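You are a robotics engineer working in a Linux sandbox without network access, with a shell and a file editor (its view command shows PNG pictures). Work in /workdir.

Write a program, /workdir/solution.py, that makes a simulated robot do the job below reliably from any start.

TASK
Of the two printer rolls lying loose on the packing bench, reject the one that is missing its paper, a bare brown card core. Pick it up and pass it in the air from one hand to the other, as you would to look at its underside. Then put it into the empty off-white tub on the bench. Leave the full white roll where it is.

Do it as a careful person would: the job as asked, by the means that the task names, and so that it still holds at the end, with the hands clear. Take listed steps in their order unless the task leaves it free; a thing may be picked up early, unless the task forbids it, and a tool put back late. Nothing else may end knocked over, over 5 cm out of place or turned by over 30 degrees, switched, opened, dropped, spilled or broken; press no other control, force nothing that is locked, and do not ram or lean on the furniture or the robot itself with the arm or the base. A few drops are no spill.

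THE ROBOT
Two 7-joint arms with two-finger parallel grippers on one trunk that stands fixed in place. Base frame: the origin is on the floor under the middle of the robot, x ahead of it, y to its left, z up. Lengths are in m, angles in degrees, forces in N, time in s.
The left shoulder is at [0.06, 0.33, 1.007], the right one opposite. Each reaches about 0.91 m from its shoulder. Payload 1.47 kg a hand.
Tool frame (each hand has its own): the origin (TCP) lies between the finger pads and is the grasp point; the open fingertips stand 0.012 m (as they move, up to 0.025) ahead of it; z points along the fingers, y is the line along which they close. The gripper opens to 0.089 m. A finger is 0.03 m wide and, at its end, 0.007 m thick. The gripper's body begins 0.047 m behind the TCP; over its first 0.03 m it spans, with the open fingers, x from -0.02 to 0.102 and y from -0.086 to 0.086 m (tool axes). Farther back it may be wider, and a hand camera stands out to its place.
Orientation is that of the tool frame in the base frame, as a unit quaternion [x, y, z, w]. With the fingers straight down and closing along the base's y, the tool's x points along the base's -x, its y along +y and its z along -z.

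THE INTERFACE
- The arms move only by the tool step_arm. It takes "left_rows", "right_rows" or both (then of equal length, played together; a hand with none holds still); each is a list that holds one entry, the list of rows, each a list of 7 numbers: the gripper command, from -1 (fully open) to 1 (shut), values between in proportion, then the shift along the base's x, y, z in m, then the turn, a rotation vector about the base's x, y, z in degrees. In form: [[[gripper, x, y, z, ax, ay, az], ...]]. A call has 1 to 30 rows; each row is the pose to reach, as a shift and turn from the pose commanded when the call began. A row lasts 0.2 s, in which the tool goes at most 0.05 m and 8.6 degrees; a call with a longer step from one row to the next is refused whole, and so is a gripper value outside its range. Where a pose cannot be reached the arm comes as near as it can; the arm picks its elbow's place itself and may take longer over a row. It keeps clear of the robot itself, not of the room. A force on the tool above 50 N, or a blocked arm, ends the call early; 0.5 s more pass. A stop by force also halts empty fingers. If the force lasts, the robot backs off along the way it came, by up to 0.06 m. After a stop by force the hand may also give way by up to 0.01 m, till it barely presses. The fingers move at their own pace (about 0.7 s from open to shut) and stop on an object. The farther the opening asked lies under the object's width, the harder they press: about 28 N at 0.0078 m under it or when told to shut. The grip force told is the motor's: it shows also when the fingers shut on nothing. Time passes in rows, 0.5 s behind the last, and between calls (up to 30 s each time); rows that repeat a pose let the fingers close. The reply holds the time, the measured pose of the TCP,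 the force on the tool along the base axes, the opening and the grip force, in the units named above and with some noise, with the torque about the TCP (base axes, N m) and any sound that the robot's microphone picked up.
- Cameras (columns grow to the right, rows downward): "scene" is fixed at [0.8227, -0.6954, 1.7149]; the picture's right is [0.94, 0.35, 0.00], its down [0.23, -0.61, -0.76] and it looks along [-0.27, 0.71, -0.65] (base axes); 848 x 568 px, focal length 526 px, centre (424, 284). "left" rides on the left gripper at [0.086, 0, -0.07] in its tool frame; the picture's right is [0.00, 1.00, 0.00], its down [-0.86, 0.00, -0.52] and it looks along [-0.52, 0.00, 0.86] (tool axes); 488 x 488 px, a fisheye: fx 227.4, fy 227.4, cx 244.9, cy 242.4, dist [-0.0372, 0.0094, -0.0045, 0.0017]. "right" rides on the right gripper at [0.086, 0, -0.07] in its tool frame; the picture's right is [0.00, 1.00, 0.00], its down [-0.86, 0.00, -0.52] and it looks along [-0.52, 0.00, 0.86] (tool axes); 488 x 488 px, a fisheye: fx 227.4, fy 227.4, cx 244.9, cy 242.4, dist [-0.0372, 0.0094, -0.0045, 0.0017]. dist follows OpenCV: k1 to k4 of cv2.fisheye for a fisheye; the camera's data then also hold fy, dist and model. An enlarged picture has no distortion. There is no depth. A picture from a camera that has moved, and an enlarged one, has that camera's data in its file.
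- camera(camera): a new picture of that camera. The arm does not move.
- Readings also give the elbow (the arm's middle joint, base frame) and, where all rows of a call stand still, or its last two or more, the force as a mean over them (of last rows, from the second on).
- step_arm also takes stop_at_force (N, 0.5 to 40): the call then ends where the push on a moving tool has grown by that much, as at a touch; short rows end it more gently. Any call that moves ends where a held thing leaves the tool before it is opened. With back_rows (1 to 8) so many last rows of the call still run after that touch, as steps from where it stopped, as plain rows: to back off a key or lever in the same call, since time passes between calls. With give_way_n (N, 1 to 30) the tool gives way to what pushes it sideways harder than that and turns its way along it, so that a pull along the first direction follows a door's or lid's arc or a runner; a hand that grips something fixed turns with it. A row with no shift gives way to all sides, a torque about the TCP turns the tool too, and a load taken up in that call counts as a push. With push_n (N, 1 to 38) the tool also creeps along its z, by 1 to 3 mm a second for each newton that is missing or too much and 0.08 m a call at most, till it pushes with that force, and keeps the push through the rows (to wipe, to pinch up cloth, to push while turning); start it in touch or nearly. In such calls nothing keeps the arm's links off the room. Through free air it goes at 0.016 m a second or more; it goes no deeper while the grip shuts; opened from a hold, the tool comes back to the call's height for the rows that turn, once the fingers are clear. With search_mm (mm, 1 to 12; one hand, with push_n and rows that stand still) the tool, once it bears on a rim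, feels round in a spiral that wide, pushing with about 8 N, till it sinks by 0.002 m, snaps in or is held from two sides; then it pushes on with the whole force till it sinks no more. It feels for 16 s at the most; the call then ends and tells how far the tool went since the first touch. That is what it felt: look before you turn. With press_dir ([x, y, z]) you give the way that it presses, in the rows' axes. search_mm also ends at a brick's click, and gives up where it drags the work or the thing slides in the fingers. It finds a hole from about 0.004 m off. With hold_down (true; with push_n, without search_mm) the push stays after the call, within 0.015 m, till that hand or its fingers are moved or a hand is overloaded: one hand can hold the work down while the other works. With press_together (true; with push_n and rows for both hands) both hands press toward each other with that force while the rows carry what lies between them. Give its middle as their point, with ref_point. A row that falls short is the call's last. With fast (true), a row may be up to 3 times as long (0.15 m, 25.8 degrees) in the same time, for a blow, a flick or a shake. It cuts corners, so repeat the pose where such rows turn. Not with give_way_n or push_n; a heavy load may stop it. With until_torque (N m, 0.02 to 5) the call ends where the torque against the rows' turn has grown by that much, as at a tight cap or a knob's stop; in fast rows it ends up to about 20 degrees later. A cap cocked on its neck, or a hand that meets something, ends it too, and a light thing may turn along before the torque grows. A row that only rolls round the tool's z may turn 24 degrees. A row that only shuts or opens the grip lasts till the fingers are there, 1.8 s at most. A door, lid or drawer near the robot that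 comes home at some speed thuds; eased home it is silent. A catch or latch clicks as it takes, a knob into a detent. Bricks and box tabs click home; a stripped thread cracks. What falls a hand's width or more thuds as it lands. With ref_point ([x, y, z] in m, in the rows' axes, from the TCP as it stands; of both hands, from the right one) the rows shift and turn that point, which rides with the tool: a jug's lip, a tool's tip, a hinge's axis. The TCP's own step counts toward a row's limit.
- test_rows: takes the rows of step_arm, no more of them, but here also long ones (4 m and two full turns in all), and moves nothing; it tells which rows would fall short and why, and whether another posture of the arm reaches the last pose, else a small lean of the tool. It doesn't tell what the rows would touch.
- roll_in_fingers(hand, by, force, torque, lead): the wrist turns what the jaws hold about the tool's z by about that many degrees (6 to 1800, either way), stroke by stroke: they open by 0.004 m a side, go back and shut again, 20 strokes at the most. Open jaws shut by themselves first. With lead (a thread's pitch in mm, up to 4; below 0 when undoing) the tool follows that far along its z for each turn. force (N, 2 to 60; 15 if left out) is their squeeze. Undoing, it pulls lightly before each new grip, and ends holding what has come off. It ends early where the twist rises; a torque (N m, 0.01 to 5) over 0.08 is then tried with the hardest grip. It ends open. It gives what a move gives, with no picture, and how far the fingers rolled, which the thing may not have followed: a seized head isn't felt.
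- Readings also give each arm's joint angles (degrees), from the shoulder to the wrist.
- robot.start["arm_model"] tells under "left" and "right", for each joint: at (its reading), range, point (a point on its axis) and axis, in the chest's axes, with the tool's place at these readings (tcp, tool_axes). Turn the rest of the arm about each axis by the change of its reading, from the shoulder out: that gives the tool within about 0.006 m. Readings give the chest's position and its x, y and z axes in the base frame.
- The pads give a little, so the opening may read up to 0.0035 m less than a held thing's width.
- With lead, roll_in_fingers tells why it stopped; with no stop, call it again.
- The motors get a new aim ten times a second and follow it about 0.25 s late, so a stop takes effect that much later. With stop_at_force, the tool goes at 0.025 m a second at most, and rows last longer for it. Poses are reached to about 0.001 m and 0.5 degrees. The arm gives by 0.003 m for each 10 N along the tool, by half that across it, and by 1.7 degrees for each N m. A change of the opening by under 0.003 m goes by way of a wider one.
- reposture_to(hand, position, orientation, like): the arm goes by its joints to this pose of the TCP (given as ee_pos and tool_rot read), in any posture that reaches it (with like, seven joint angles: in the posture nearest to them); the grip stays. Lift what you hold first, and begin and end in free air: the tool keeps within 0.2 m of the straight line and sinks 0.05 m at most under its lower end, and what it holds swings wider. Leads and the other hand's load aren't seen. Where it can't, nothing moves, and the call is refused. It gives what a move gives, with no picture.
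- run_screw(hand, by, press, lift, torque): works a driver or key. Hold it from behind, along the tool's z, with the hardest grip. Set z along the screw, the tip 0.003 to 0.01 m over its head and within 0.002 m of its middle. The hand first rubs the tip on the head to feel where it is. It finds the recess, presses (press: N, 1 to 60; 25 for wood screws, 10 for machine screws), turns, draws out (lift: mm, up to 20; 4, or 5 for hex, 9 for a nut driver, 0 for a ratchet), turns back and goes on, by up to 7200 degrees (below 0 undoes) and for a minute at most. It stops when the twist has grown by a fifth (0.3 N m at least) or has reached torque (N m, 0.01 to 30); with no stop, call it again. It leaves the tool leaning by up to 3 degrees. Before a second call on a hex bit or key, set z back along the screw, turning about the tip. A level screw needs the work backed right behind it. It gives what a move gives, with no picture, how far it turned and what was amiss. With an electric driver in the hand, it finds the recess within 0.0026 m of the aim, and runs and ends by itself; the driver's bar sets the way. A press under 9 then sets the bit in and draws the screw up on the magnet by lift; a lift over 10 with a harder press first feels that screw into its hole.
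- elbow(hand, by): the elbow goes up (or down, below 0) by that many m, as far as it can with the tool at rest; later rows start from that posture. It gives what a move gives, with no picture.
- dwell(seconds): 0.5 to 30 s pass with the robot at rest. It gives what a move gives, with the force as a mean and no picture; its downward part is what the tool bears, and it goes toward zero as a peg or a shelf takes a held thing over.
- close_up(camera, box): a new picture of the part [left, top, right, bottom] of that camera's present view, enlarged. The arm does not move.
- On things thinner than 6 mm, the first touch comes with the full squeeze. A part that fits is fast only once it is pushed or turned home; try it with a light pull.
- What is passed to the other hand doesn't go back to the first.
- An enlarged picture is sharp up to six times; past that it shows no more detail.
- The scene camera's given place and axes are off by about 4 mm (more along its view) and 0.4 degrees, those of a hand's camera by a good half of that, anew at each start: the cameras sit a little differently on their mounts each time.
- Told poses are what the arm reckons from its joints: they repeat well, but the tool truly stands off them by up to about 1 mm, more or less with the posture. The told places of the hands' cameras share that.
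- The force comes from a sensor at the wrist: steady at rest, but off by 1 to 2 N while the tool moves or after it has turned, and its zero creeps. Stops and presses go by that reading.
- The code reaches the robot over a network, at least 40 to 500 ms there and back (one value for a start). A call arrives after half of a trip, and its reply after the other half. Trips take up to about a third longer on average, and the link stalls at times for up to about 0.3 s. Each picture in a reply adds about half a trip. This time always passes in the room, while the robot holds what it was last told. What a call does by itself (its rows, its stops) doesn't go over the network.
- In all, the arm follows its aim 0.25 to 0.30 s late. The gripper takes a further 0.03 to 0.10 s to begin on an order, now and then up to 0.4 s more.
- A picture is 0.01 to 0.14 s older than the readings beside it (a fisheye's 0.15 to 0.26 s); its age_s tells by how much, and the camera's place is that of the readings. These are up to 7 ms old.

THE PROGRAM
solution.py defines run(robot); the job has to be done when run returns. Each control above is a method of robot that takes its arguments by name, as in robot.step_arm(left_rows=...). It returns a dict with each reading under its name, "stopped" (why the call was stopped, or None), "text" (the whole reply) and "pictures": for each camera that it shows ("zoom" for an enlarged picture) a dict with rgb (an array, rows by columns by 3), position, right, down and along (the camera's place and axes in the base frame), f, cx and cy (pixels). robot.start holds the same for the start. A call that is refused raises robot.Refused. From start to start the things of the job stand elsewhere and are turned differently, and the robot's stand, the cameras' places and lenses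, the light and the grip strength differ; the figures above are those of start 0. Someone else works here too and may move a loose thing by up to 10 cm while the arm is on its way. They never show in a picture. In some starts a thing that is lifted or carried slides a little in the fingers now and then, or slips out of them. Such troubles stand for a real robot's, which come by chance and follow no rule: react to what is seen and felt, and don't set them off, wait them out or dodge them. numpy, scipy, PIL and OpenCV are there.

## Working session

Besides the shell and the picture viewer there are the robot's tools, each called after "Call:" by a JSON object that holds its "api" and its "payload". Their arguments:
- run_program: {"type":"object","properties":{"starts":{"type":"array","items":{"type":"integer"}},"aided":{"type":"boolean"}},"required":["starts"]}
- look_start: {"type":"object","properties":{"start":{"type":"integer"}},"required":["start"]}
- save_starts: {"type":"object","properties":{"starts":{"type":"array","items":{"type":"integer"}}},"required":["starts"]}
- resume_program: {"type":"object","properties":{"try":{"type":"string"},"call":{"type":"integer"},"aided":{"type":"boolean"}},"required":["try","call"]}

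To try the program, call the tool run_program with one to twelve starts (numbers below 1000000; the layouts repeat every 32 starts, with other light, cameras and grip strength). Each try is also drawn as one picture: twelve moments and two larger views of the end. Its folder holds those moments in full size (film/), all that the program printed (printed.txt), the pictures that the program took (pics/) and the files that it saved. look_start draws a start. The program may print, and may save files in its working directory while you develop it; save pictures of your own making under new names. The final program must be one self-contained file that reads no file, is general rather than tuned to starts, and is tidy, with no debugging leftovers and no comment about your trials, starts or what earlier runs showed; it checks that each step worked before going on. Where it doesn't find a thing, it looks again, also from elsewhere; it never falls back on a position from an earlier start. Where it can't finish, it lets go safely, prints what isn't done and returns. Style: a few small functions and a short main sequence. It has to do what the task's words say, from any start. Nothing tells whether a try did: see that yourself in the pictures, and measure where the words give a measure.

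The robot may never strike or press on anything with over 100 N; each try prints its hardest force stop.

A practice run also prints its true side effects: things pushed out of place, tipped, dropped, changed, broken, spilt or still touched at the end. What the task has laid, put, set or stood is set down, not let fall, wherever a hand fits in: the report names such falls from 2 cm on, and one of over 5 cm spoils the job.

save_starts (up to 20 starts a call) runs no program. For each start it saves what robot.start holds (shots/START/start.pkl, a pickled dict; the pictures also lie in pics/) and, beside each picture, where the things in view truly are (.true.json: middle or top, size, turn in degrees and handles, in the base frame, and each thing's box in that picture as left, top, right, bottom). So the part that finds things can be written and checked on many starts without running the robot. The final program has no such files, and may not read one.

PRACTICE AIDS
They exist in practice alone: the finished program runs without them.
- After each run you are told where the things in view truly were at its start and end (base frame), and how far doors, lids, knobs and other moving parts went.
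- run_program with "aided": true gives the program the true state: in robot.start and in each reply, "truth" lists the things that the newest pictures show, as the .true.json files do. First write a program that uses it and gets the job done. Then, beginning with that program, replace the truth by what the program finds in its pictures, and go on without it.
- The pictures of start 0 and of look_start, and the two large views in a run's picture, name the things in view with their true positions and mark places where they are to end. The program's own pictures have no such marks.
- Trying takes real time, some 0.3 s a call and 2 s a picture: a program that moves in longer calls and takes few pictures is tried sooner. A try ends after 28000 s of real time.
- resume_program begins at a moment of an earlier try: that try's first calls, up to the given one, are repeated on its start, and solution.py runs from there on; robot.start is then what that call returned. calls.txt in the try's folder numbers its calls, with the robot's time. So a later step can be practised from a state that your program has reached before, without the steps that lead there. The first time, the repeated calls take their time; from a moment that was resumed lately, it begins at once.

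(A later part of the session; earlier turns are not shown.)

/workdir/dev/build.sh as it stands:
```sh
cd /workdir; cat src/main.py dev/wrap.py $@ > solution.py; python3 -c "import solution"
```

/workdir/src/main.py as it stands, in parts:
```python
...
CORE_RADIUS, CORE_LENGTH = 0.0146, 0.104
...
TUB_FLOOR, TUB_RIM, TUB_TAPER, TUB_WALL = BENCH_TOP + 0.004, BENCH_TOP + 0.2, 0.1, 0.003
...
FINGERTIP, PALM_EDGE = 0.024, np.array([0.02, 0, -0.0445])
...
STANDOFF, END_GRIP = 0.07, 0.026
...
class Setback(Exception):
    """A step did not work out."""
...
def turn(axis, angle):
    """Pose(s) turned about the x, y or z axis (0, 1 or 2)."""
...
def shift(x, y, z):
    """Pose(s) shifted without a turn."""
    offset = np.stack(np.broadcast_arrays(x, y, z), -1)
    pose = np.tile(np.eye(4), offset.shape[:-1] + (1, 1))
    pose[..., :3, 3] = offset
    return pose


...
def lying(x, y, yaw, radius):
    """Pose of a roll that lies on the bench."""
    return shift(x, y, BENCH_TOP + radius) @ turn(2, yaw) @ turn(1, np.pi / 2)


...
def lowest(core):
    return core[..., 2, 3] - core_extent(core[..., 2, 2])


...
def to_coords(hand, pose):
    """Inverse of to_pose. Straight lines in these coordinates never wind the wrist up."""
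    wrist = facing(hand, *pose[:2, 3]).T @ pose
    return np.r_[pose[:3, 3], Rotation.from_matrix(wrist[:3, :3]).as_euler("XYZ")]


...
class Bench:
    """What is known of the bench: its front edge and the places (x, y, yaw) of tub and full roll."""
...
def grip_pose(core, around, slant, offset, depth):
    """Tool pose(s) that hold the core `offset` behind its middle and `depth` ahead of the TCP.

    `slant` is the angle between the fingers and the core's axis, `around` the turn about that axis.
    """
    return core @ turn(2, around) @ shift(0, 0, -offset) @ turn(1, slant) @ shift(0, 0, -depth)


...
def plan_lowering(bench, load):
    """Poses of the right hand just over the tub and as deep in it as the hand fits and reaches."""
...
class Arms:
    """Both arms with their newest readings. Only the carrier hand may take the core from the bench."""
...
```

Call:
{"api": "run_program", "payload": {"starts": [44,45,46,47,48,49,50,51,52,53,54,55]}}

```text
start 44: the program ran to its end; ended at 99 s after 39 calls; force stops 0; side effects: none; picture: runs/014_start44/film.png
truly, at the start (base frame, m): spent card core middle [0.808, 0.151, 0.895], turned 168.0 degrees; white tub middle [0.811, -0.121, 0.98], turned 79.0 degrees
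truly, at the end (base frame, m): spent card core middle [0.839, -0.122, 0.936], turned -134.0 degrees; white tub middle [0.811, -0.121, 0.98], turned 79.0 degrees; paper roll middle [0.77, 0.418, 0.92], turned -90.0 degrees
truly, parts that move: print button slides from 0 (shut) to 5 (open) mm: -0 at the start, -0 to -0 on the way, -0 at the end; printer lid turns from 0 (shut) to 100 (open) degrees: -0 at the start, -0 to -0 on the way, -0 at the end; kitchen scale tare button slides from 0 (shut) to 2 (open) mm: -0 at the start, -0 to -0 on the way, -0 at the end; start button slides from 0 (shut) to 5 (open) mm: -0 at the start, -0 to -0 on the way, -0 at the end; main switch turns from 0 (shut) to 90 (open) degrees: 90 at the start, 90 to 90 on the way, 90 at the end; stop button slides from 0 (shut) to 5 (open) mm: -0 at the start, -0 to -0 on the way, -0 at the end
Done: the core was passed from hand to hand and is in the tub.
t 99 cpu 20

start 45: the program ran to its end; ended at 100 s after 39 calls; force stops 0; side effects: none; picture: runs/014_start45/film.png
truly, at the start (base frame, m): spent card core middle [0.795, 0.142, 0.895], turned -26.0 degrees; white tub middle [0.735, -0.203, 0.98], turned -57.0 degrees
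truly, at the end (base frame, m): spent card core middle [0.766, -0.215, 0.936], turned -92.0 degrees; white tub middle [0.735, -0.203, 0.98], turned -57.0 degrees; paper roll middle [0.808, 0.3, 0.92], turned -90.0 degrees
truly, parts that move: print button slides from 0 (shut) to 5 (open) mm: -0 at the start, -0 to -0 on the way, -0 at the end; printer lid turns from 0 (shut) to 100 (open) degrees: -0 at the start, -0 to -0 on the way, -0 at the end; kitchen scale tare button slides from 0 (shut) to 2 (open) mm: -0 at the start, -0 to -0 on the way, -0 at the end; start button slides from 0 (shut) to 5 (open) mm: -0 at the start, -0 to -0 on the way, -0 at the end; main switch turns from 0 (shut) to 90 (open) degrees: 90 at the start, 90 to 90 on the way, 90 at the end
Done: the core was passed from hand to hand and is in the tub.
t 100 cpu 19

start 46: the program ran to its end; ended at 110 s after 43 calls; force stops 0; side effects: none; picture: runs/014_start46/film.png
truly, at the start (base frame, m): spent card core middle [0.768, 0.265, 0.895], turned 96.0 degrees; white tub middle [0.846, -0.297, 0.98], turned 101.0 degrees
truly, at the end (base frame, m): spent card core middle [0.813, -0.29, 0.936], turned -95.0 degrees; white tub middle [0.846, -0.297, 0.98], turned 101.0 degrees; paper roll middle [0.863, 0.35, 0.92], turned -90.0 degrees
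truly, parts that move: print button slides from 0 (shut) to 5 (open) mm: -0 at the start, -0 to -0 on the way, -0 at the end; kitchen scale tare button slides from 0 (shut) to 2 (open) mm: -0 at the start, -0 to -0 on the way, -0 at the end; start button slides from 0 (shut) to 5 (open) mm: -0 at the start, -0 to -0 on the way, -0 at the end; stop button slides from 0 (shut) to 5 (open) mm: -0 at the start, -0 to -0 on the way, -0 at the end; main switch turns from 0 (shut) to 90 (open) degrees: 90 at the start, 90 to 90 on the way, 90 at the end; reset button slides from 0 (shut) to 5 (open) mm: -0 at the start, -0 to -0 on the way, -0 at the end; emergency stop button slides from 0 (shut) to 13 (open) mm: 0 at the start, 0 to 0 on the way, 0 at the end
Done: the core was passed from hand to hand and is in the tub.
t 110 cpu 26

start 47: the program ran to its end; ended at 132 s after 43 calls; force stops 0; side effects: none; picture: runs/014_start47/film.png
truly, at the start (base frame, m): spent card core middle [0.78, 0.206, 0.895], turned 51.0 degrees; white tub middle [0.753, -0.063, 0.98], turned -25.0 degrees
truly, at the end (base frame, m): spent card core middle [0.802, -0.062, 0.936], turned -89.0 degrees; white tub middle [0.753, -0.063, 0.98], turned -25.0 degrees; paper roll middle [0.72, 0.342, 0.92], turned -90.0 degrees
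truly, parts that move: print button slides from 0 (shut) to 5 (open) mm: -0 at the start, -0 to -0 on the way, -0 at the end; printer lid turns from 0 (shut) to 100 (open) degrees: -0 at the start, -0 to -0 on the way, -0 at the end
Done: the core was passed from hand to hand and is in the tub.
t 132 cpu 27

start 48: the program ran to its end; ended at 109 s after 39 calls; force stops 0; side effects: none; picture: runs/014_start48/film.png
truly, at the start (base frame, m): spent card core middle [0.738, 0.222, 0.895], turned -35.0 degrees; white tub middle [0.726, -0.018, 0.98], turned 129.0 degrees
truly, at the end (base frame, m): spent card core middle [0.776, -0.044, 0.936], turned -77.0 degrees; white tub middle [0.726, -0.018, 0.98], turned 129.0 degrees; paper roll middle [0.67, 0.408, 0.92], turned -90.0 degrees
truly, parts that move: print button slides from 0 (shut) to 5 (open) mm: -0 at the start, -0 to -0 on the way, -0 at the end; printer lid turns from 0 (shut) to 100 (open) degrees: -0 at the start, -0 to -0 on the way, -0 at the end; kitchen scale tare button slides from 0 (shut) to 2 (open) mm: -0 at the start, -0 to -0 on the way, -0 at the end
Done: the core was passed from hand to hand and is in the tub.
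t 109 cpu 26

start 49: the program ran to its end; ended at 109 s after 39 calls; force stops 0; side effects: none; picture: runs/014_start49/film.png
truly, at the start (base frame, m): spent card core middle [0.613, 0.138, 0.895], turned 45.0 degrees; white tub middle [0.665, -0.191, 0.98], turned 62.0 degrees
truly, at the end (base frame, m): spent card core middle [0.677, -0.179, 0.936], turned 30.0 degrees; white tub middle [0.665, -0.191, 0.98], turned 62.0 degrees; paper roll middle [0.62, 0.423, 0.92], turned -90.0 degrees
truly, parts that move: print button slides from 0 (shut) to 5 (open) mm: -0 at the start, -0 to -0 on the way, -0 at the end; printer lid turns from 0 (shut) to 100 (open) degrees: -0 at the start, -0 to -0 on the way, -0 at the end; start button slides from 0 (shut) to 5 (open) mm: -0 at the start, -0 to -0 on the way, -0 at the end; main switch turns from 0 (shut) to 90 (open) degrees: 90 at the start, 90 to 90 on the way, 90 at the end; stop button slides from 0 (shut) to 5 (open) mm: -0 at the start, -0 to -0 on the way, -0 at the end
Done: the core was passed from hand to hand and is in the tub.
t 108 cpu 23

start 50: the program ran to its end; ended at 125 s after 45 calls; force stops 0; side effects: none; picture: runs/014_start50/film.png
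truly, at the start (base frame, m): spent card core middle [0.785, 0.211, 0.895], turned 101.0 degrees; white tub middle [0.872, -0.122, 0.98], turned 148.0 degrees
truly, at the end (base frame, m): spent card core middle [0.848, -0.168, 0.936], turned 107.0 degrees; white tub middle [0.831, -0.179, 0.98], turned 148.0 degrees; paper roll middle [0.758, 0.4, 0.92], turned -90.0 degrees
truly, parts that move: print button slides from 0 (shut) to 5 (open) mm: -0 at the start, -0 to -0 on the way, -0 at the end; start button slides from 0 (shut) to 5 (open) mm: -0 at the start, -0 to -0 on the way, -0 at the end; stop button slides from 0 (shut) to 5 (open) mm: -0 at the start, -0 to -0 on the way, -0 at the end; main switch turns from 0 (shut) to 90 (open) degrees: 90 at the start, 90 to 90 on the way, 90 at the end; reset button slides from 0 (shut) to 5 (open) mm: -0 at the start, -0 to -0 on the way, -0 at the end
Done: the core was passed from hand to hand and is in the tub.
t 125 cpu 27

start 51: the program ran to its end; ended at 108 s after 43 calls; force stops 0; side effects: none; picture: runs/014_start51/film.png
truly, at the start (base frame, m): spent card core middle [0.683, 0.243, 0.895], turned 156.0 degrees; white tub middle [0.771, -0.099, 0.98], turned 100.0 degrees
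truly, at the end (base frame, m): spent card core middle [0.79, -0.091, 0.936], turned 50.0 degrees; white tub middle [0.771, -0.099, 0.98], turned 100.0 degrees; paper roll middle [0.737, 0.4, 0.92], turned -90.0 degrees
truly, parts that move: print button slides from 0 (shut) to 5 (open) mm: -0 at the start, -0 to -0 on the way, -0 at the end; printer lid turns from 0 (shut) to 100 (open) degrees: -0 at the start, -0 to -0 on the way, -0 at the end; kitchen scale tare button slides from 0 (shut) to 2 (open) mm: -0 at the start, -0 to -0 on the way, -0 at the end; start button slides from 0 (shut) to 5 (open) mm: -0 at the start, -0 to -0 on the way, -0 at the end; main switch turns from 0 (shut) to 90 (open) degrees: 90 at the start, 90 to 90 on the way, 90 at the end; stop button slides from 0 (shut) to 5 (open) mm: -0 at the start, -0 to -0 on the way, -0 at the end
Done: the core was passed from hand to hand and is in the tub.
t 108 cpu 27

start 52: the program ran to its end; ended at 101 s after 39 calls; force stops 0; side effects: none; picture: runs/014_start52/film.png
truly, at the start (base frame, m): spent card core middle [0.732, 0.189, 0.895], turned -99.0 degrees; white tub middle [0.794, -0.126, 0.98], turned -115.0 degrees
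truly, at the end (base frame, m): spent card core middle [0.808, -0.104, 0.936], turned -80.0 degrees; white tub middle [0.794, -0.126, 0.98], turned -115.0 degrees; paper roll middle [0.824, 0.4, 0.92], turned -90.0 degrees
truly, parts that move: print button slides from 0 (shut) to 5 (open) mm: -0 at the start, -0 to -0 on the way, -0 at the end; printer lid turns from 0 (shut) to 100 (open) degrees: -0 at the start, -0 to -0 on the way, -0 at the end; start button slides from 0 (shut) to 5 (open) mm: -0 at the start, -0 to -0 on the way, -0 at the end; stop button slides from 0 (shut) to 5 (open) mm: -0 at the start, -0 to -0 on the way, -0 at the end; main switch turns from 0 (shut) to 90 (open) degrees: 90 at the start, 90 to 90 on the way, 90 at the end
Done: the core was passed from hand to hand and is in the tub.
t 101 cpu 24

start 53: the program ran to its end; ended at 110 s after 39 calls; force stops 0; side effects: none; picture: runs/014_start53/film.png
truly, at the start (base frame, m): spent card core middle [0.703, 0.162, 0.895], turned 29.0 degrees; white tub middle [0.717, -0.242, 0.98], turned 12.0 degrees
truly, at the end (base frame, m): spent card core middle [0.746, -0.237, 0.936], turned -97.0 degrees; white tub middle [0.717, -0.242, 0.98], turned 12.0 degrees; paper roll middle [0.72, 0.289, 0.92], turned -90.0 degrees
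truly, parts that move: print button slides from 0 (shut) to 5 (open) mm: -0 at the start, -0 to -0 on the way, -0 at the end; kitchen scale tare button slides from 0 (shut) to 2 (open) mm: -0 at the start, -0 to -0 on the way, -0 at the end; printer lid turns from 0 (shut) to 100 (open) degrees: -0 at the start, -0 to -0 on the way, -0 at the end; start button slides from 0 (shut) to 5 (open) mm: -0 at the start, -0 to -0 on the way, -0 at the end; main switch turns from 0 (shut) to 90 (open) degrees: 90 at the start, 90 to 90 on the way, 90 at the end; stop button slides from 0 (shut) to 5 (open) mm: -0 at the start, -0 to -0 on the way, -0 at the end
Done: the core was passed from hand to hand and is in the tub.
t 109 cpu 22

start 54: the program ran to its end; ended at 113 s after 40 calls; force stops 0; side effects: none; picture: runs/014_start54/film.png
truly, at the start (base frame, m): spent card core middle [0.729, 0.162, 0.895], turned -38.0 degrees; white tub middle [0.794, -0.198, 0.98], turned -169.0 degrees
truly, at the end (base frame, m): spent card core middle [0.82, -0.196, 0.936], turned -44.0 degrees; white tub middle [0.794, -0.198, 0.98], turned -169.0 degrees; paper roll middle [0.72, 0.402, 0.92], turned -90.0 degrees
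truly, parts that move: print button slides from 0 (shut) to 5 (open) mm: -0 at the start, -0 to -0 on the way, -0 at the end; kitchen scale tare button slides from 0 (shut) to 2 (open) mm: -0 at the start, -0 to -0 on the way, -0 at the end; printer lid turns from 0 (shut) to 100 (open) degrees: -0 at the start, -0 to -0 on the way, -0 at the end; start button slides from 0 (shut) to 5 (open) mm: -0 at the start, -0 to -0 on the way, -0 at the end; main switch turns from 0 (shut) to 90 (open) degrees: 90 at the start, 90 to 90 on the way, 90 at the end; stop button slides from 0 (shut) to 5 (open) mm: -0 at the start, -0 to -0 on the way, -0 at the end
Done: the core was passed from hand to hand and is in the tub.
t 113 cpu 21

start 55: the program ran to its end; ended at 108 s after 40 calls; force stops 0; side effects: none; picture: runs/014_start55/film.png
truly, at the start (base frame, m): spent card core middle [0.767, 0.133, 0.895], turned 116.0 degrees; white tub middle [0.791, -0.232, 0.98], turned -157.0 degrees
truly, at the end (base frame, m): spent card core middle [0.812, -0.223, 0.936], turned 171.0 degrees; white tub middle [0.791, -0.232, 0.98], turned -157.0 degrees; paper roll middle [0.77, 0.383, 0.92], turned -90.0 degrees
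truly, parts that move: print button slides from 0 (shut) to 5 (open) mm: -0 at the start, -0 to -0 on the way, -0 at the end; kitchen scale tare button slides from 0 (shut) to 2 (open) mm: -0 at the start, -0 to -0 on the way, -0 at the end; start button slides from 0 (shut) to 5 (open) mm: -0 at the start, -0 to -0 on the way, -0 at the end; main switch turns from 0 (shut) to 90 (open) degrees: 90 at the start, 90 to 90 on the way, 90 at the end; emergency stop button slides from 0 (shut) to 13 (open) mm: 0 at the start, 0 to 0 on the way, 0 at the end; stop button slides from 0 (shut) to 5 (open) mm: -0 at the start, -0 to -0 on the way, -0 at the end
Done: the core was passed from hand to hand and is in the tub.
t 108 cpu 21
```

```bash
cd /workdir && for s in 44 45 46 47 48 49 50 51 52 53 54 55; do echo -n "$s: "; grep lower runs/014_start$s/log.txt | tr '\n' ' '; echo; done; cat runs/014_start50/log.txt; cat runs/014_start50/moves.txt | cut -c1-170
```

```text
44:  65.1 lower: gap=0.01 
45:  66.7 lower: gap=0.001 
46:  70.9 lower: gap=0.046  80.2 lower: gap=0.047 
47:  83.9 lower: gap=0.001  95.8 lower: gap=0.001 
48:  74.5 lower: gap=0.001 
49:  70.7 lower: gap=0.001 
50:  92.6 lower: gap=0.006 
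51:  66.8 lower: gap=0.001  77.2 lower: gap=0.001 
52:  68.2 lower: gap=0.001 
53:  72.4 lower: gap=0.001 
54:  77.0 lower: gap=0.001 
55:  72.0 lower: gap=0.001 
 18.1 tub2: tub at[869, -122, 148] s=[1.32 0.55]
 18.1 roll: roll at[757, 395, -88] s=[0.73 0.35]
 18.1 core: core at[783, 211, 895, 101]
 30.2 core: core at[784, 210, 895, 101]
 37.3 tub1: tub at[871, -122, 149] s=[0.83 0.4 ]
 37.3 held1: core at[776, 246, 955, 101] slid=0.002 misfit=0.0
 56.8 tub1: tub at[830, -180, 148] s=[0.74 0.34]
 56.8 held2: core at[838, 118, 1003, 176] slid=0.001 misfit=0.0
 76.0 tub1: tub at[830, -180, 148] s=[0.65 0.43]
 76.0 held2: core at[847, 80, 1002, -178] slid=0.003 misfit=0.001
 92.6 tub1: tub at[830, -180, 148] s=[0.72 0.33]
 92.6 lower: gap=0.006
100.8 tub2: tub at[831, -179, 148] s=[1.1 0.3]
100.8 held1: core at[871, -192, 1165, -38] slid=0.005 misfit=0.0
120.5 tub2: tub at[830, -178, 148] s=[1.43 0.33]
120.5 peek: ok=1
  4.8 right n18 [0.4484, -0.1629, 1.2459] [ 25 -22  -1 100   0  78 -68] f[0.7, 0.2, 0.1] gaps 0.0888 0.1 0.0888 0.0 None [] []
  9.1 right n18 [0.603, -0.2, 1.2191] [  9 -14   3 111   1  36  -1] f[0.0, -0.2, -0.1] gaps 0.0888 0.1 0.0888 0.1 None [] []
 13.6 left n19 [0.4411, 0.2282, 1.2457] [ 25 -27  -6 104  -4  80 -66] f[0.0, 0.6, 0.1] gaps 0.0888 0.1 0.0888 0.0 None [] []
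 18.1 left n19 [0.6029, 0.2998, 1.2199] [  6 -16  -2 113  -1  37   0] f[0.0, 0.7, 0.1] gaps 0.0888 0.0 0.0888 0.0 None [] []
 25.0 left n3 [0.6028, 0.2994, 1.2199] [  6 -16  -2 113  -1  37   0] f[0.2, 0.6, -0.1] gaps 0.0461 0.0 0.0888 0.1 None [] []
 30.2 left n17 [0.7778, 0.2353, 0.9694] [ -2  54   2  41  28  79 -84] f[0.3, 0.5, 0.2] gaps 0.0461 0.1 0.0888 0.0 None [] []
 33.9 left n4 [0.7871, 0.1975, 0.9097] [  0  57   3  45  29  71 -84] f[-0.1, 0.0, 0.2] gaps 0.0461 0.1 0.0888 0.1 None [] []
 35.6 left n3 [0.7872, 0.1976, 0.9098] [  0  57   3  45  29  71 -84] f[0.1, 0.1, 0.2] gaps 0.0293 15.1 0.0888 0.1 None [] []
 37.3 left n4 [0.7793, 0.2335, 0.9697] [ -3  55   3  40  28  79 -83] f[0.1, 0.0, -0.3] gaps 0.0293 15.0 0.0888 0.1 None [] []
 41.2 right n3 [0.6029, -0.1998, 1.2192] [  9 -14   3 111   1  36  -1] f[0.0, -0.6, 0.0] gaps 0.0293 15.0 0.0461 0.0 None [] []
 50.9 left n27 [0.8503, 0.1332, 0.9982] [-5 58 14 51 74 56  5] f[0.3, 0.0, 0.4] gaps 0.0293 14.9 0.0461 0.1 None [] []
 56.8 right n26 [0.7402, 0.1024, 1.0682] [ 26  38  11  69 -46  26 -73] f[-1.1, -0.4, -1.1] gaps 0.0293 15.2 0.0461 0.0 None [] []
 64.4 right n26 [0.603, -0.1991, 1.2191] [  7 -14   5 111   2  37  -1] f[0.3, -0.4, 0.0] gaps 0.0293 15.0 0.0461 0.0 None [] []
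 69.0 left n2 [0.8578, 0.0931, 0.996] [ 1 57 11 51 71 46 17] f[0.4, 0.1, 0.5] gaps 0.0293 14.9 0.0461 0.1 None [] []
 76.0 right n24 [0.7661, 0.0373, 1.0739] [  13   36   18   73    0   22 -111] f[-1.2, -0.7, -0.8] gaps 0.0293 15.1 0.0461 0.1 None [] []
 81.2 right n2 [0.8072, 0.0702, 1.0292] [  18   52   16   53   -2   26 -110] f[-0.1, 0.1, 0.0] gaps 0.0293 15.1 0.0461 0.1 None [] []
 82.9 right n3 [0.8072, 0.0703, 1.0297] [  18   52   16   54   -2   26 -110] f[0.2, 0.2, 0.1] gaps 0.0293 14.6 0.0293 14.8 None [] []
 84.6 left n3 [0.8576, 0.0932, 0.9957] [ 1 57 11 51 71 47 17] f[0.1, -0.1, 0.3] gaps 0.0456 0.0 0.0293 15.1 None [] []
 86.0 left n4 [0.8252, 0.1515, 1.0159] [-5 46 12 67 74 50 11] f[0.5, -0.1, 0.4] gaps 0.0456 0.0 0.0293 14.6 None [] []
 90.9 left n21 [0.6029, 0.3002, 1.2211] [ -4 -17   6 114   3  37  -2] f[0.2, 0.1, -0.4] gaps 0.0456 0.1 0.0293 15.0 None [] []
 92.6 left n3 [0.6028, 0.3009, 1.2212] [ -4 -17   6 113   4  37  -2] f[0.1, 0.1, -0.3] gaps 0.0888 0.0 0.0293 15.0 None [] []
100.8 right n20 [0.8424, -0.1805, 1.2014] [ 26  38 -24  51  -1  40 -15] f[0.9, 0.6, 0.1] gaps 0.0888 0.0 0.0293 15.1 None [] []
112.3 right n10 [0.8418, -0.1659, 0.9921] [ 17  56 -14  39  12  58  -4] f[1.1, 1.0, 0.5] gaps 0.0888 0.0 0.0293 14.8 None [] []
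113.8 right n3 [0.8418, -0.1659, 0.992] [ 17  56 -14  39  12  58  -4] f[1.2, 0.7, 0.8] gaps 0.0888 0.1 0.0377 0.0 None [] []
116.5 right n10 [0.8423, -0.1801, 1.2006] [ 25  38 -21  52  -3  40 -15] f[0.1, 0.0, -0.3] gaps 0.0888 0.1 0.0377 0.0 None [] []
118.8 right n8 [0.7591, -0.1876, 1.1458] [ 21  29 -16  59  10  63  -4] f[0.9, 0.6, 1.0] gaps 0.0888 0.0 0.0377 0.0 None [] []
120.5 right n3 [0.7594, -0.188, 1.1463] [ 21  30 -16  58  10  63  -4] f[0.8, 0.7, 0.8] gaps 0.0888 0.0 0.0888 0.0 None [] []
125.3 right n8 [0.6019, -0.2006, 1.2193] [ 33 -15 -17 111  -9  37   5] f[0.2, -0.4, 0.7] gaps 0.0888 0.0 0.0888 0.0 None [] []
```

View /workdir/runs/014_start50/film.png

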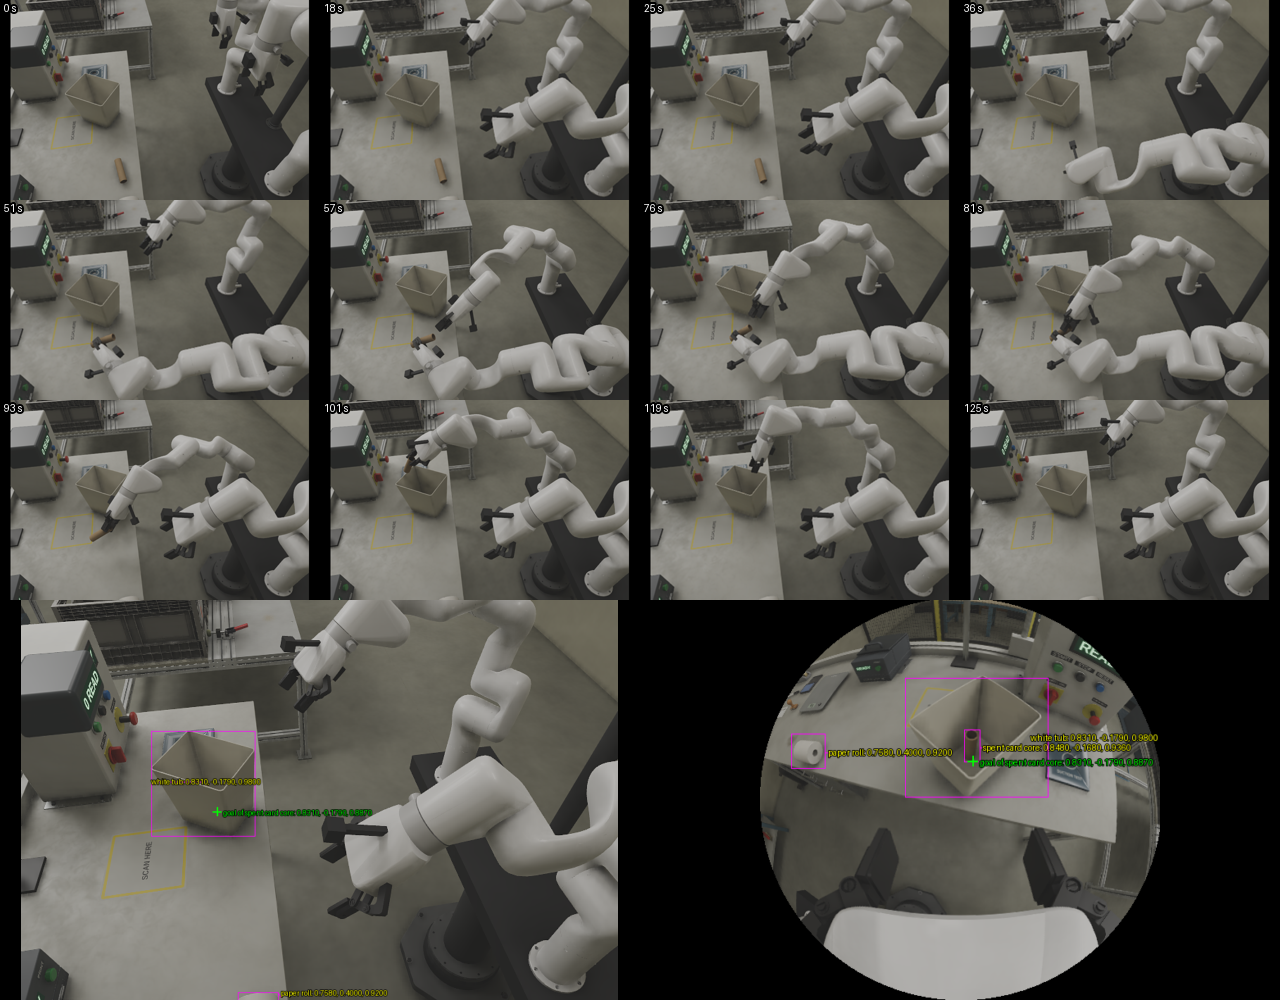

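```bash
cd /workdir && cat dev/rec.py | head -40; cat > dev/t17.py <<'E'
exec(open('/workdir/src/main.py').read())
import sys
from multiprocessing import Pool
T=[(0.832,-0.048,45),(0.814,-0.004,-104),(0.811,-0.121,79),(0.846,-0.297,101),(0.872,-0.122,148),(0.877,0.048,-150),(0.923,-0.146,148),(0.92,0.04,45)]
def job(t):
    b=Bench(); b.edge=0.7; b.tub=np.r_[t[:2],np.radians(t[2])]; o=str(t)
    for sl in (0.3,0.5,0.7,0.9):
        load=np.linalg.inv(grip_pose(turn(0,np.pi),0,sl,CORE_LENGTH/2-END_GRIP/2,FINGERTIP-END_GRIP/2)); o+=' |'
        if load[2,2]<0: load=load@turn(0,np.pi)
        for k in range(2):
            try: en,rel=plan_lowering(b,load); o+=' %3d(%d)'%(1000*(lowest(rel@load)-TUB_FLOOR),np.degrees(to_coords('right',rel)[5]))
            except Setback as x: o+=' F'+str(x)[29:33]
    return o
with Pool(4) as p:
    for o in p.map(job,T): print(o)
E
nproc; OMP_NUM_THREADS=1 python3 dev/t17.py
```

```text
import pickle,glob,sys,os
sys.path.insert(0,'/workdir/dev')
DBG={}
exec(open('/workdir/src/main.py').read())
np.set_printoptions(precision=2,suppress=True,linewidth=250)
def tool_of(r,h):
    p=shift(*r[h+'_ee_pos']); p[:3,:3]=Rotation.from_quat(r[h+'_tool_rot']).as_matrix(); return p
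def load_run(d):
    R=pickle.load(open(d+'/rec.pkl','rb')); s=R['start']
    mount={h:camera_mount(s['pictures'][h],tool_of(s,h)) for h in OTHER}
    for r in R['rec']:
        r['picture']['rgb']=cv2.imdecode(r['picture']['rgb'],1); c=r['camera']
        r['T']={t['name']:t for t in r['truth'] or []}
        if c in OTHER:
            r['tool']=tool_of(r['readings'],c); r['mount']=mount[c]; r['gap']=r['readings'][c+'_finger_gap']; r['holds']=r['readings'][c+'_finger_force']>3
    return R['rec']
def view_of(r): return View(r['picture'],r.get('tool'),r.get('mount'))
def sheet(ims,cols,out):
    h=max(i.shape[0] for i in ims); w=max(i.shape[1] for i in ims); rows=-(-len(ims)//cols)
    S=np.zeros((rows*h,cols*w,3),np.uint8)
    for k,i in enumerate(ims): S[k//cols*h:k//cols*h+i.shape[0],k%cols*w:k%cols*w+i.shape[1]]=i
    cv2.imwrite(out,S[...,::-1])
def marked(r,text=''):
    im=r['picture']['rgb'].copy(); v=view_of(r)
    cv2.polylines(im,outlines(v.brown),True,(0,255,0),1); cv2.putText(im,text,(100,100),0,0.6,(255,255,0),1); return im
2
(0.832, -0.048, 45) |  57(-22)  57(-22) |  57(-22)  57(-22) |  58(-23)  58(-23) |  71(-20)  71(-20)
(0.814, -0.004, -104) |  59(26)  59(26) |  59(26)  58(26) |  63(30)  63(30) |  73(7)  72(6)
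(0.811, -0.121, 79) |  41(24)  41(24) |  20(-23)  19(-25) |  13(-22)  13(-22) |  15(-22)  15(-22)
(0.846, -0.297, 101) |  46(-5)  46(-5) |  46(-5)  46(-5) |  56(-4)  56(-4) |  63(0)  60(-3)
(0.872, -0.122, 148) |  70(-32)  70(-31) |  70(-21)  70(-23) |  70(-21)  70(-21) |  81(-13)  81(-14)
(0.877, 0.048, -150) |  89(-4)  89(-4) |  85(-4)  85(-4) |  91(-5)  91(-5) |  93(-5)  93(-5)
(0.923, -0.146, 148) |  89(0)  89(0) |  86(0)  86(0) |  90(0)  90(0) |  91(0)  91(0)
(0.92, 0.04, 45) | 114(-14) 114(-14) | 109(-16) 109(-16) | 114(-13) 114(-13) | 105(-23) 105(-23)
```

```bash
cd /workdir && cat > dev/giveup.py <<'E'

# ---- dev only: force the give-up paths and the second look for the bench
_run2 = run
def run(robot):
    import os
    mode = int(abs(robot.start['left_ee_pos'][1]) * 1e4) % 3
    print('MODE', ['no hand-over', 'no lowering', 'no edge at first'][mode])
    def fail(*a): raise Setback('forced')
    if mode == 0: globals()['plan_hand_over'] = fail
    if mode == 1: globals()['plan_lowering'] = fail
    if mode == 2:
        f = find_bench_edge; n = []
        def g(v):
            n.append(1); r = f(v); print('edge', r); return None if len(n) == 1 else r
        globals()['find_bench_edge'] = g
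    _run2(robot)
E
bash dev/build.sh dev/giveup.py; python3 - <<'E'
import pickle,glob
for s in range(44,56):
    R=pickle.load(open('/workdir/runs/014_start%d/rec.pkl'%s,'rb'))
    print(s,int(abs(R['start']['left_ee_pos'][1])*1e4)%3,end='; ')
E
```

```text
44 0; 45 1; 46 1; 47 1; 48 2; 49 2; 50 2; 51 1; 52 2; 53 1; 54 0; 55 2; 
```

Call:
{"api": "run_program", "payload": {"starts": [44,54,45,46,48,49], "aided": true}}

```text
start 44: the program ran to its end; ended at 57 s after 35 calls; force stops 0; side effects: none; picture: runs/015_start44/film.png
truly, at the start (base frame, m): spent card core middle [0.808, 0.151, 0.895], turned 168.0 degrees; white tub middle [0.811, -0.121, 0.98], turned 79.0 degrees
truly, at the end (base frame, m): spent card core middle [0.741, 0.131, 0.895], turned 164.0 degrees; white tub middle [0.811, -0.121, 0.98], turned 79.0 degrees; paper roll middle [0.77, 0.418, 0.92], turned -90.0 degrees
truly, parts that move: print button slides from 0 (shut) to 5 (open) mm: -0 at the start, -0 to -0 on the way, -0 at the end; printer lid turns from 0 (shut) to 100 (open) degrees: -0 at the start, -0 to -0 on the way, -0 at the end; kitchen scale tare button slides from 0 (shut) to 2 (open) mm: -0 at the start, -0 to -0 on the way, -0 at the end
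MODE no hand-over
Setback: forced.
Setback: forced.
Setback: forced.
Setback: forced.
Setback: forced.
Setback: forced.
Setback: forced.
Not done: the core was neither passed to the other hand nor put into the tub.
t 57 cpu 11

start 54: the program ran to its end; ended at 66 s after 35 calls; force stops 0; side effects: none; picture: runs/015_start54/film.png
truly, at the start (base frame, m): spent card core middle [0.729, 0.162, 0.895], turned -38.0 degrees; white tub middle [0.794, -0.198, 0.98], turned -169.0 degrees
truly, at the end (base frame, m): spent card core middle [0.743, 0.155, 0.895], turned -14.0 degrees; white tub middle [0.794, -0.198, 0.98], turned -169.0 degrees; paper roll middle [0.72, 0.402, 0.92], turned -90.0 degrees
truly, parts that move: print button slides from 0 (shut) to 5 (open) mm: -0 at the start, -0 to -0 on the way, -0 at the end; kitchen scale tare button slides from 0 (shut) to 2 (open) mm: -0 at the start, -0 to -0 on the way, -0 at the end; printer lid turns from 0 (shut) to 100 (open) degrees: -0 at the start, -0 to -0 on the way, -0 at the end
MODE no hand-over
Setback: forced.
Setback: forced.
Setback: forced.
Setback: forced.
Setback: forced.
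Setback: forced.
Setback: forced.
Not done: the core was neither passed to the other hand nor put into the tub.
t 66 cpu 11

start 45: the program ran to its end; ended at 89 s after 40 calls; force stops 0; side effects: none; picture: runs/015_start45/film.png
truly, at the start (base frame, m): spent card core middle [0.795, 0.142, 0.895], turned -26.0 degrees; white tub middle [0.735, -0.203, 0.98], turned -57.0 degrees
truly, at the end (base frame, m): spent card core middle [0.75, 0.038, 0.932], turned -44.0 degrees; white tub middle [0.735, -0.203, 0.98], turned -57.0 degrees; paper roll middle [0.808, 0.3, 0.92], turned -90.0 degrees
truly, parts that move: print button slides from 0 (shut) to 5 (open) mm: -0 at the start, -0 to -0 on the way, -0 at the end; printer lid turns from 0 (shut) to 100 (open) degrees: -0 at the start, -0 to -0 on the way, -0 at the end; kitchen scale tare button slides from 0 (shut) to 2 (open) mm: -0 at the start, -0 to -0 on the way, -0 at the end
MODE no lowering
Setback: forced.
Setback: forced.
Setback: forced.
Setback: forced.
Setback: forced.
Setback: forced.
Setback: forced.
Not done: the core was passed to the other hand but is not seen in the tub.
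t 89 cpu 17

start 46: the program ran to its end; ended at 93 s after 41 calls; force stops 0; side effects: none; picture: runs/015_start46/film.png
truly, at the start (base frame, m): spent card core middle [0.768, 0.265, 0.895], turned 96.0 degrees; white tub middle [0.846, -0.297, 0.98], turned 101.0 degrees
truly, at the end (base frame, m): spent card core middle [0.784, -0.097, 0.932], turned -73.0 degrees; white tub middle [0.846, -0.297, 0.98], turned 101.0 degrees; paper roll middle [0.863, 0.35, 0.92], turned -90.0 degrees
truly, parts that move: print button slides from 0 (shut) to 5 (open) mm: -0 at the start, -0 to -0 on the way, -0 at the end; kitchen scale tare button slides from 0 (shut) to 2 (open) mm: -0 at the start, -0 to -0 on the way, -0 at the end
MODE no lowering
Setback: forced.
Setback: forced.
Setback: forced.
Setback: forced.
Setback: forced.
Setback: forced.
Setback: forced.
Not done: the core was passed to the other hand but is not seen in the tub.
t 93 cpu 18

start 48: the program ran to its end; ended at 106 s after 45 calls; force stops 0; side effects: none; picture: runs/015_start48/film.png
truly, at the start (base frame, m): spent card core middle [0.738, 0.222, 0.895], turned -35.0 degrees; white tub middle [0.726, -0.018, 0.98], turned 129.0 degrees
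truly, at the end (base frame, m): spent card core middle [0.769, -0.047, 0.936], turned 115.0 degrees; white tub middle [0.726, -0.018, 0.98], turned 129.0 degrees; paper roll middle [0.67, 0.408, 0.92], turned -90.0 degrees
truly, parts that move: print button slides from 0 (shut) to 5 (open) mm: -0 at the start, -0 to -0 on the way, -0 at the end; printer lid turns from 0 (shut) to 100 (open) degrees: -0 at the start, -0 to -0 on the way, -0 at the end; kitchen scale tare button slides from 0 (shut) to 2 (open) mm: -0 at the start, -0 to -0 on the way, -0 at the end
MODE no edge at first
edge 0.5425000000000001
edge 0.5525000000000001
Done: the core was passed from hand to hand and is in the tub.
t 106 cpu 18

start 49: the program ran to its end; ended at 103 s after 42 calls; force stops 0; side effects: none; picture: runs/015_start49/film.png
truly, at the start (base frame, m): spent card core middle [0.613, 0.138, 0.895], turned 45.0 degrees; white tub middle [0.665, -0.191, 0.98], turned 62.0 degrees
truly, at the end (base frame, m): spent card core middle [0.679, -0.172, 0.936], turned 30.0 degrees; white tub middle [0.665, -0.191, 0.98], turned 62.0 degrees; paper roll middle [0.62, 0.423, 0.92], turned -90.0 degrees
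truly, parts that move: print button slides from 0 (shut) to 5 (open) mm: -0 at the start, -0 to -0 on the way, -0 at the end; printer lid turns from 0 (shut) to 100 (open) degrees: -0 at the start, -0 to -0 on the way, -0 at the end; kitchen scale tare button slides from 0 (shut) to 2 (open) mm: -0 at the start, -0 to -0 on the way, -0 at the end; start button slides from 0 (shut) to 5 (open) mm: -0 at the start, -0 to -0 on the way, -0 at the end; main switch turns from 0 (shut) to 90 (open) degrees: 90 at the start, 90 to 90 on the way, 90 at the end; stop button slides from 0 (shut) to 5 (open) mm: -0 at the start, -0 to -0 on the way, -0 at the end
MODE no edge at first
edge 0.5025000000000002
edge 0.5025000000000002
Done: the core was passed from hand to hand and is in the tub.
t 103 cpu 14
```

```bash
cd /workdir && cat > dev/belief.py <<'E'

# ---- dev only: falsify what the program believes, as if the core had been moved or had slid
_rng = np.random.default_rng()
_survey = survey; _n = []
def survey(arms, bench):
    core = _survey(arms, bench); _n.append(1)
    if len(_n) == 1:
        a, r = _rng.uniform(0, 6.28), _rng.uniform(0.04, 0.1)
        yaw = np.arctan2(core[1, 2], core[0, 2]) + _rng.uniform(-0.4, 0.4)
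        core = lying(core[0, 3] + r * np.cos(a), core[1, 3] + r * np.sin(a), yaw, CORE_RADIUS)
        print('FAKE move %.2f %.2f' % (r * np.cos(a), r * np.sin(a)))
    return core
_grip = Arms.grip
def grip(self, hand, core):
    _grip(self, hand, core)
    d, a = _rng.uniform(-0.012, 0.012), _rng.uniform(-0.3, 0.3)
    self.load = shift(0, 0, 0.012) @ turn(1, a) @ shift(0, 0, -0.012) @ self.load @ shift(0, 0, d)
    print('FAKE slide', hand, '%.3f %.2f' % (d, a))
Arms.grip = grip
E
bash dev/build.sh dev/belief.py
```

```text
(no output)
```

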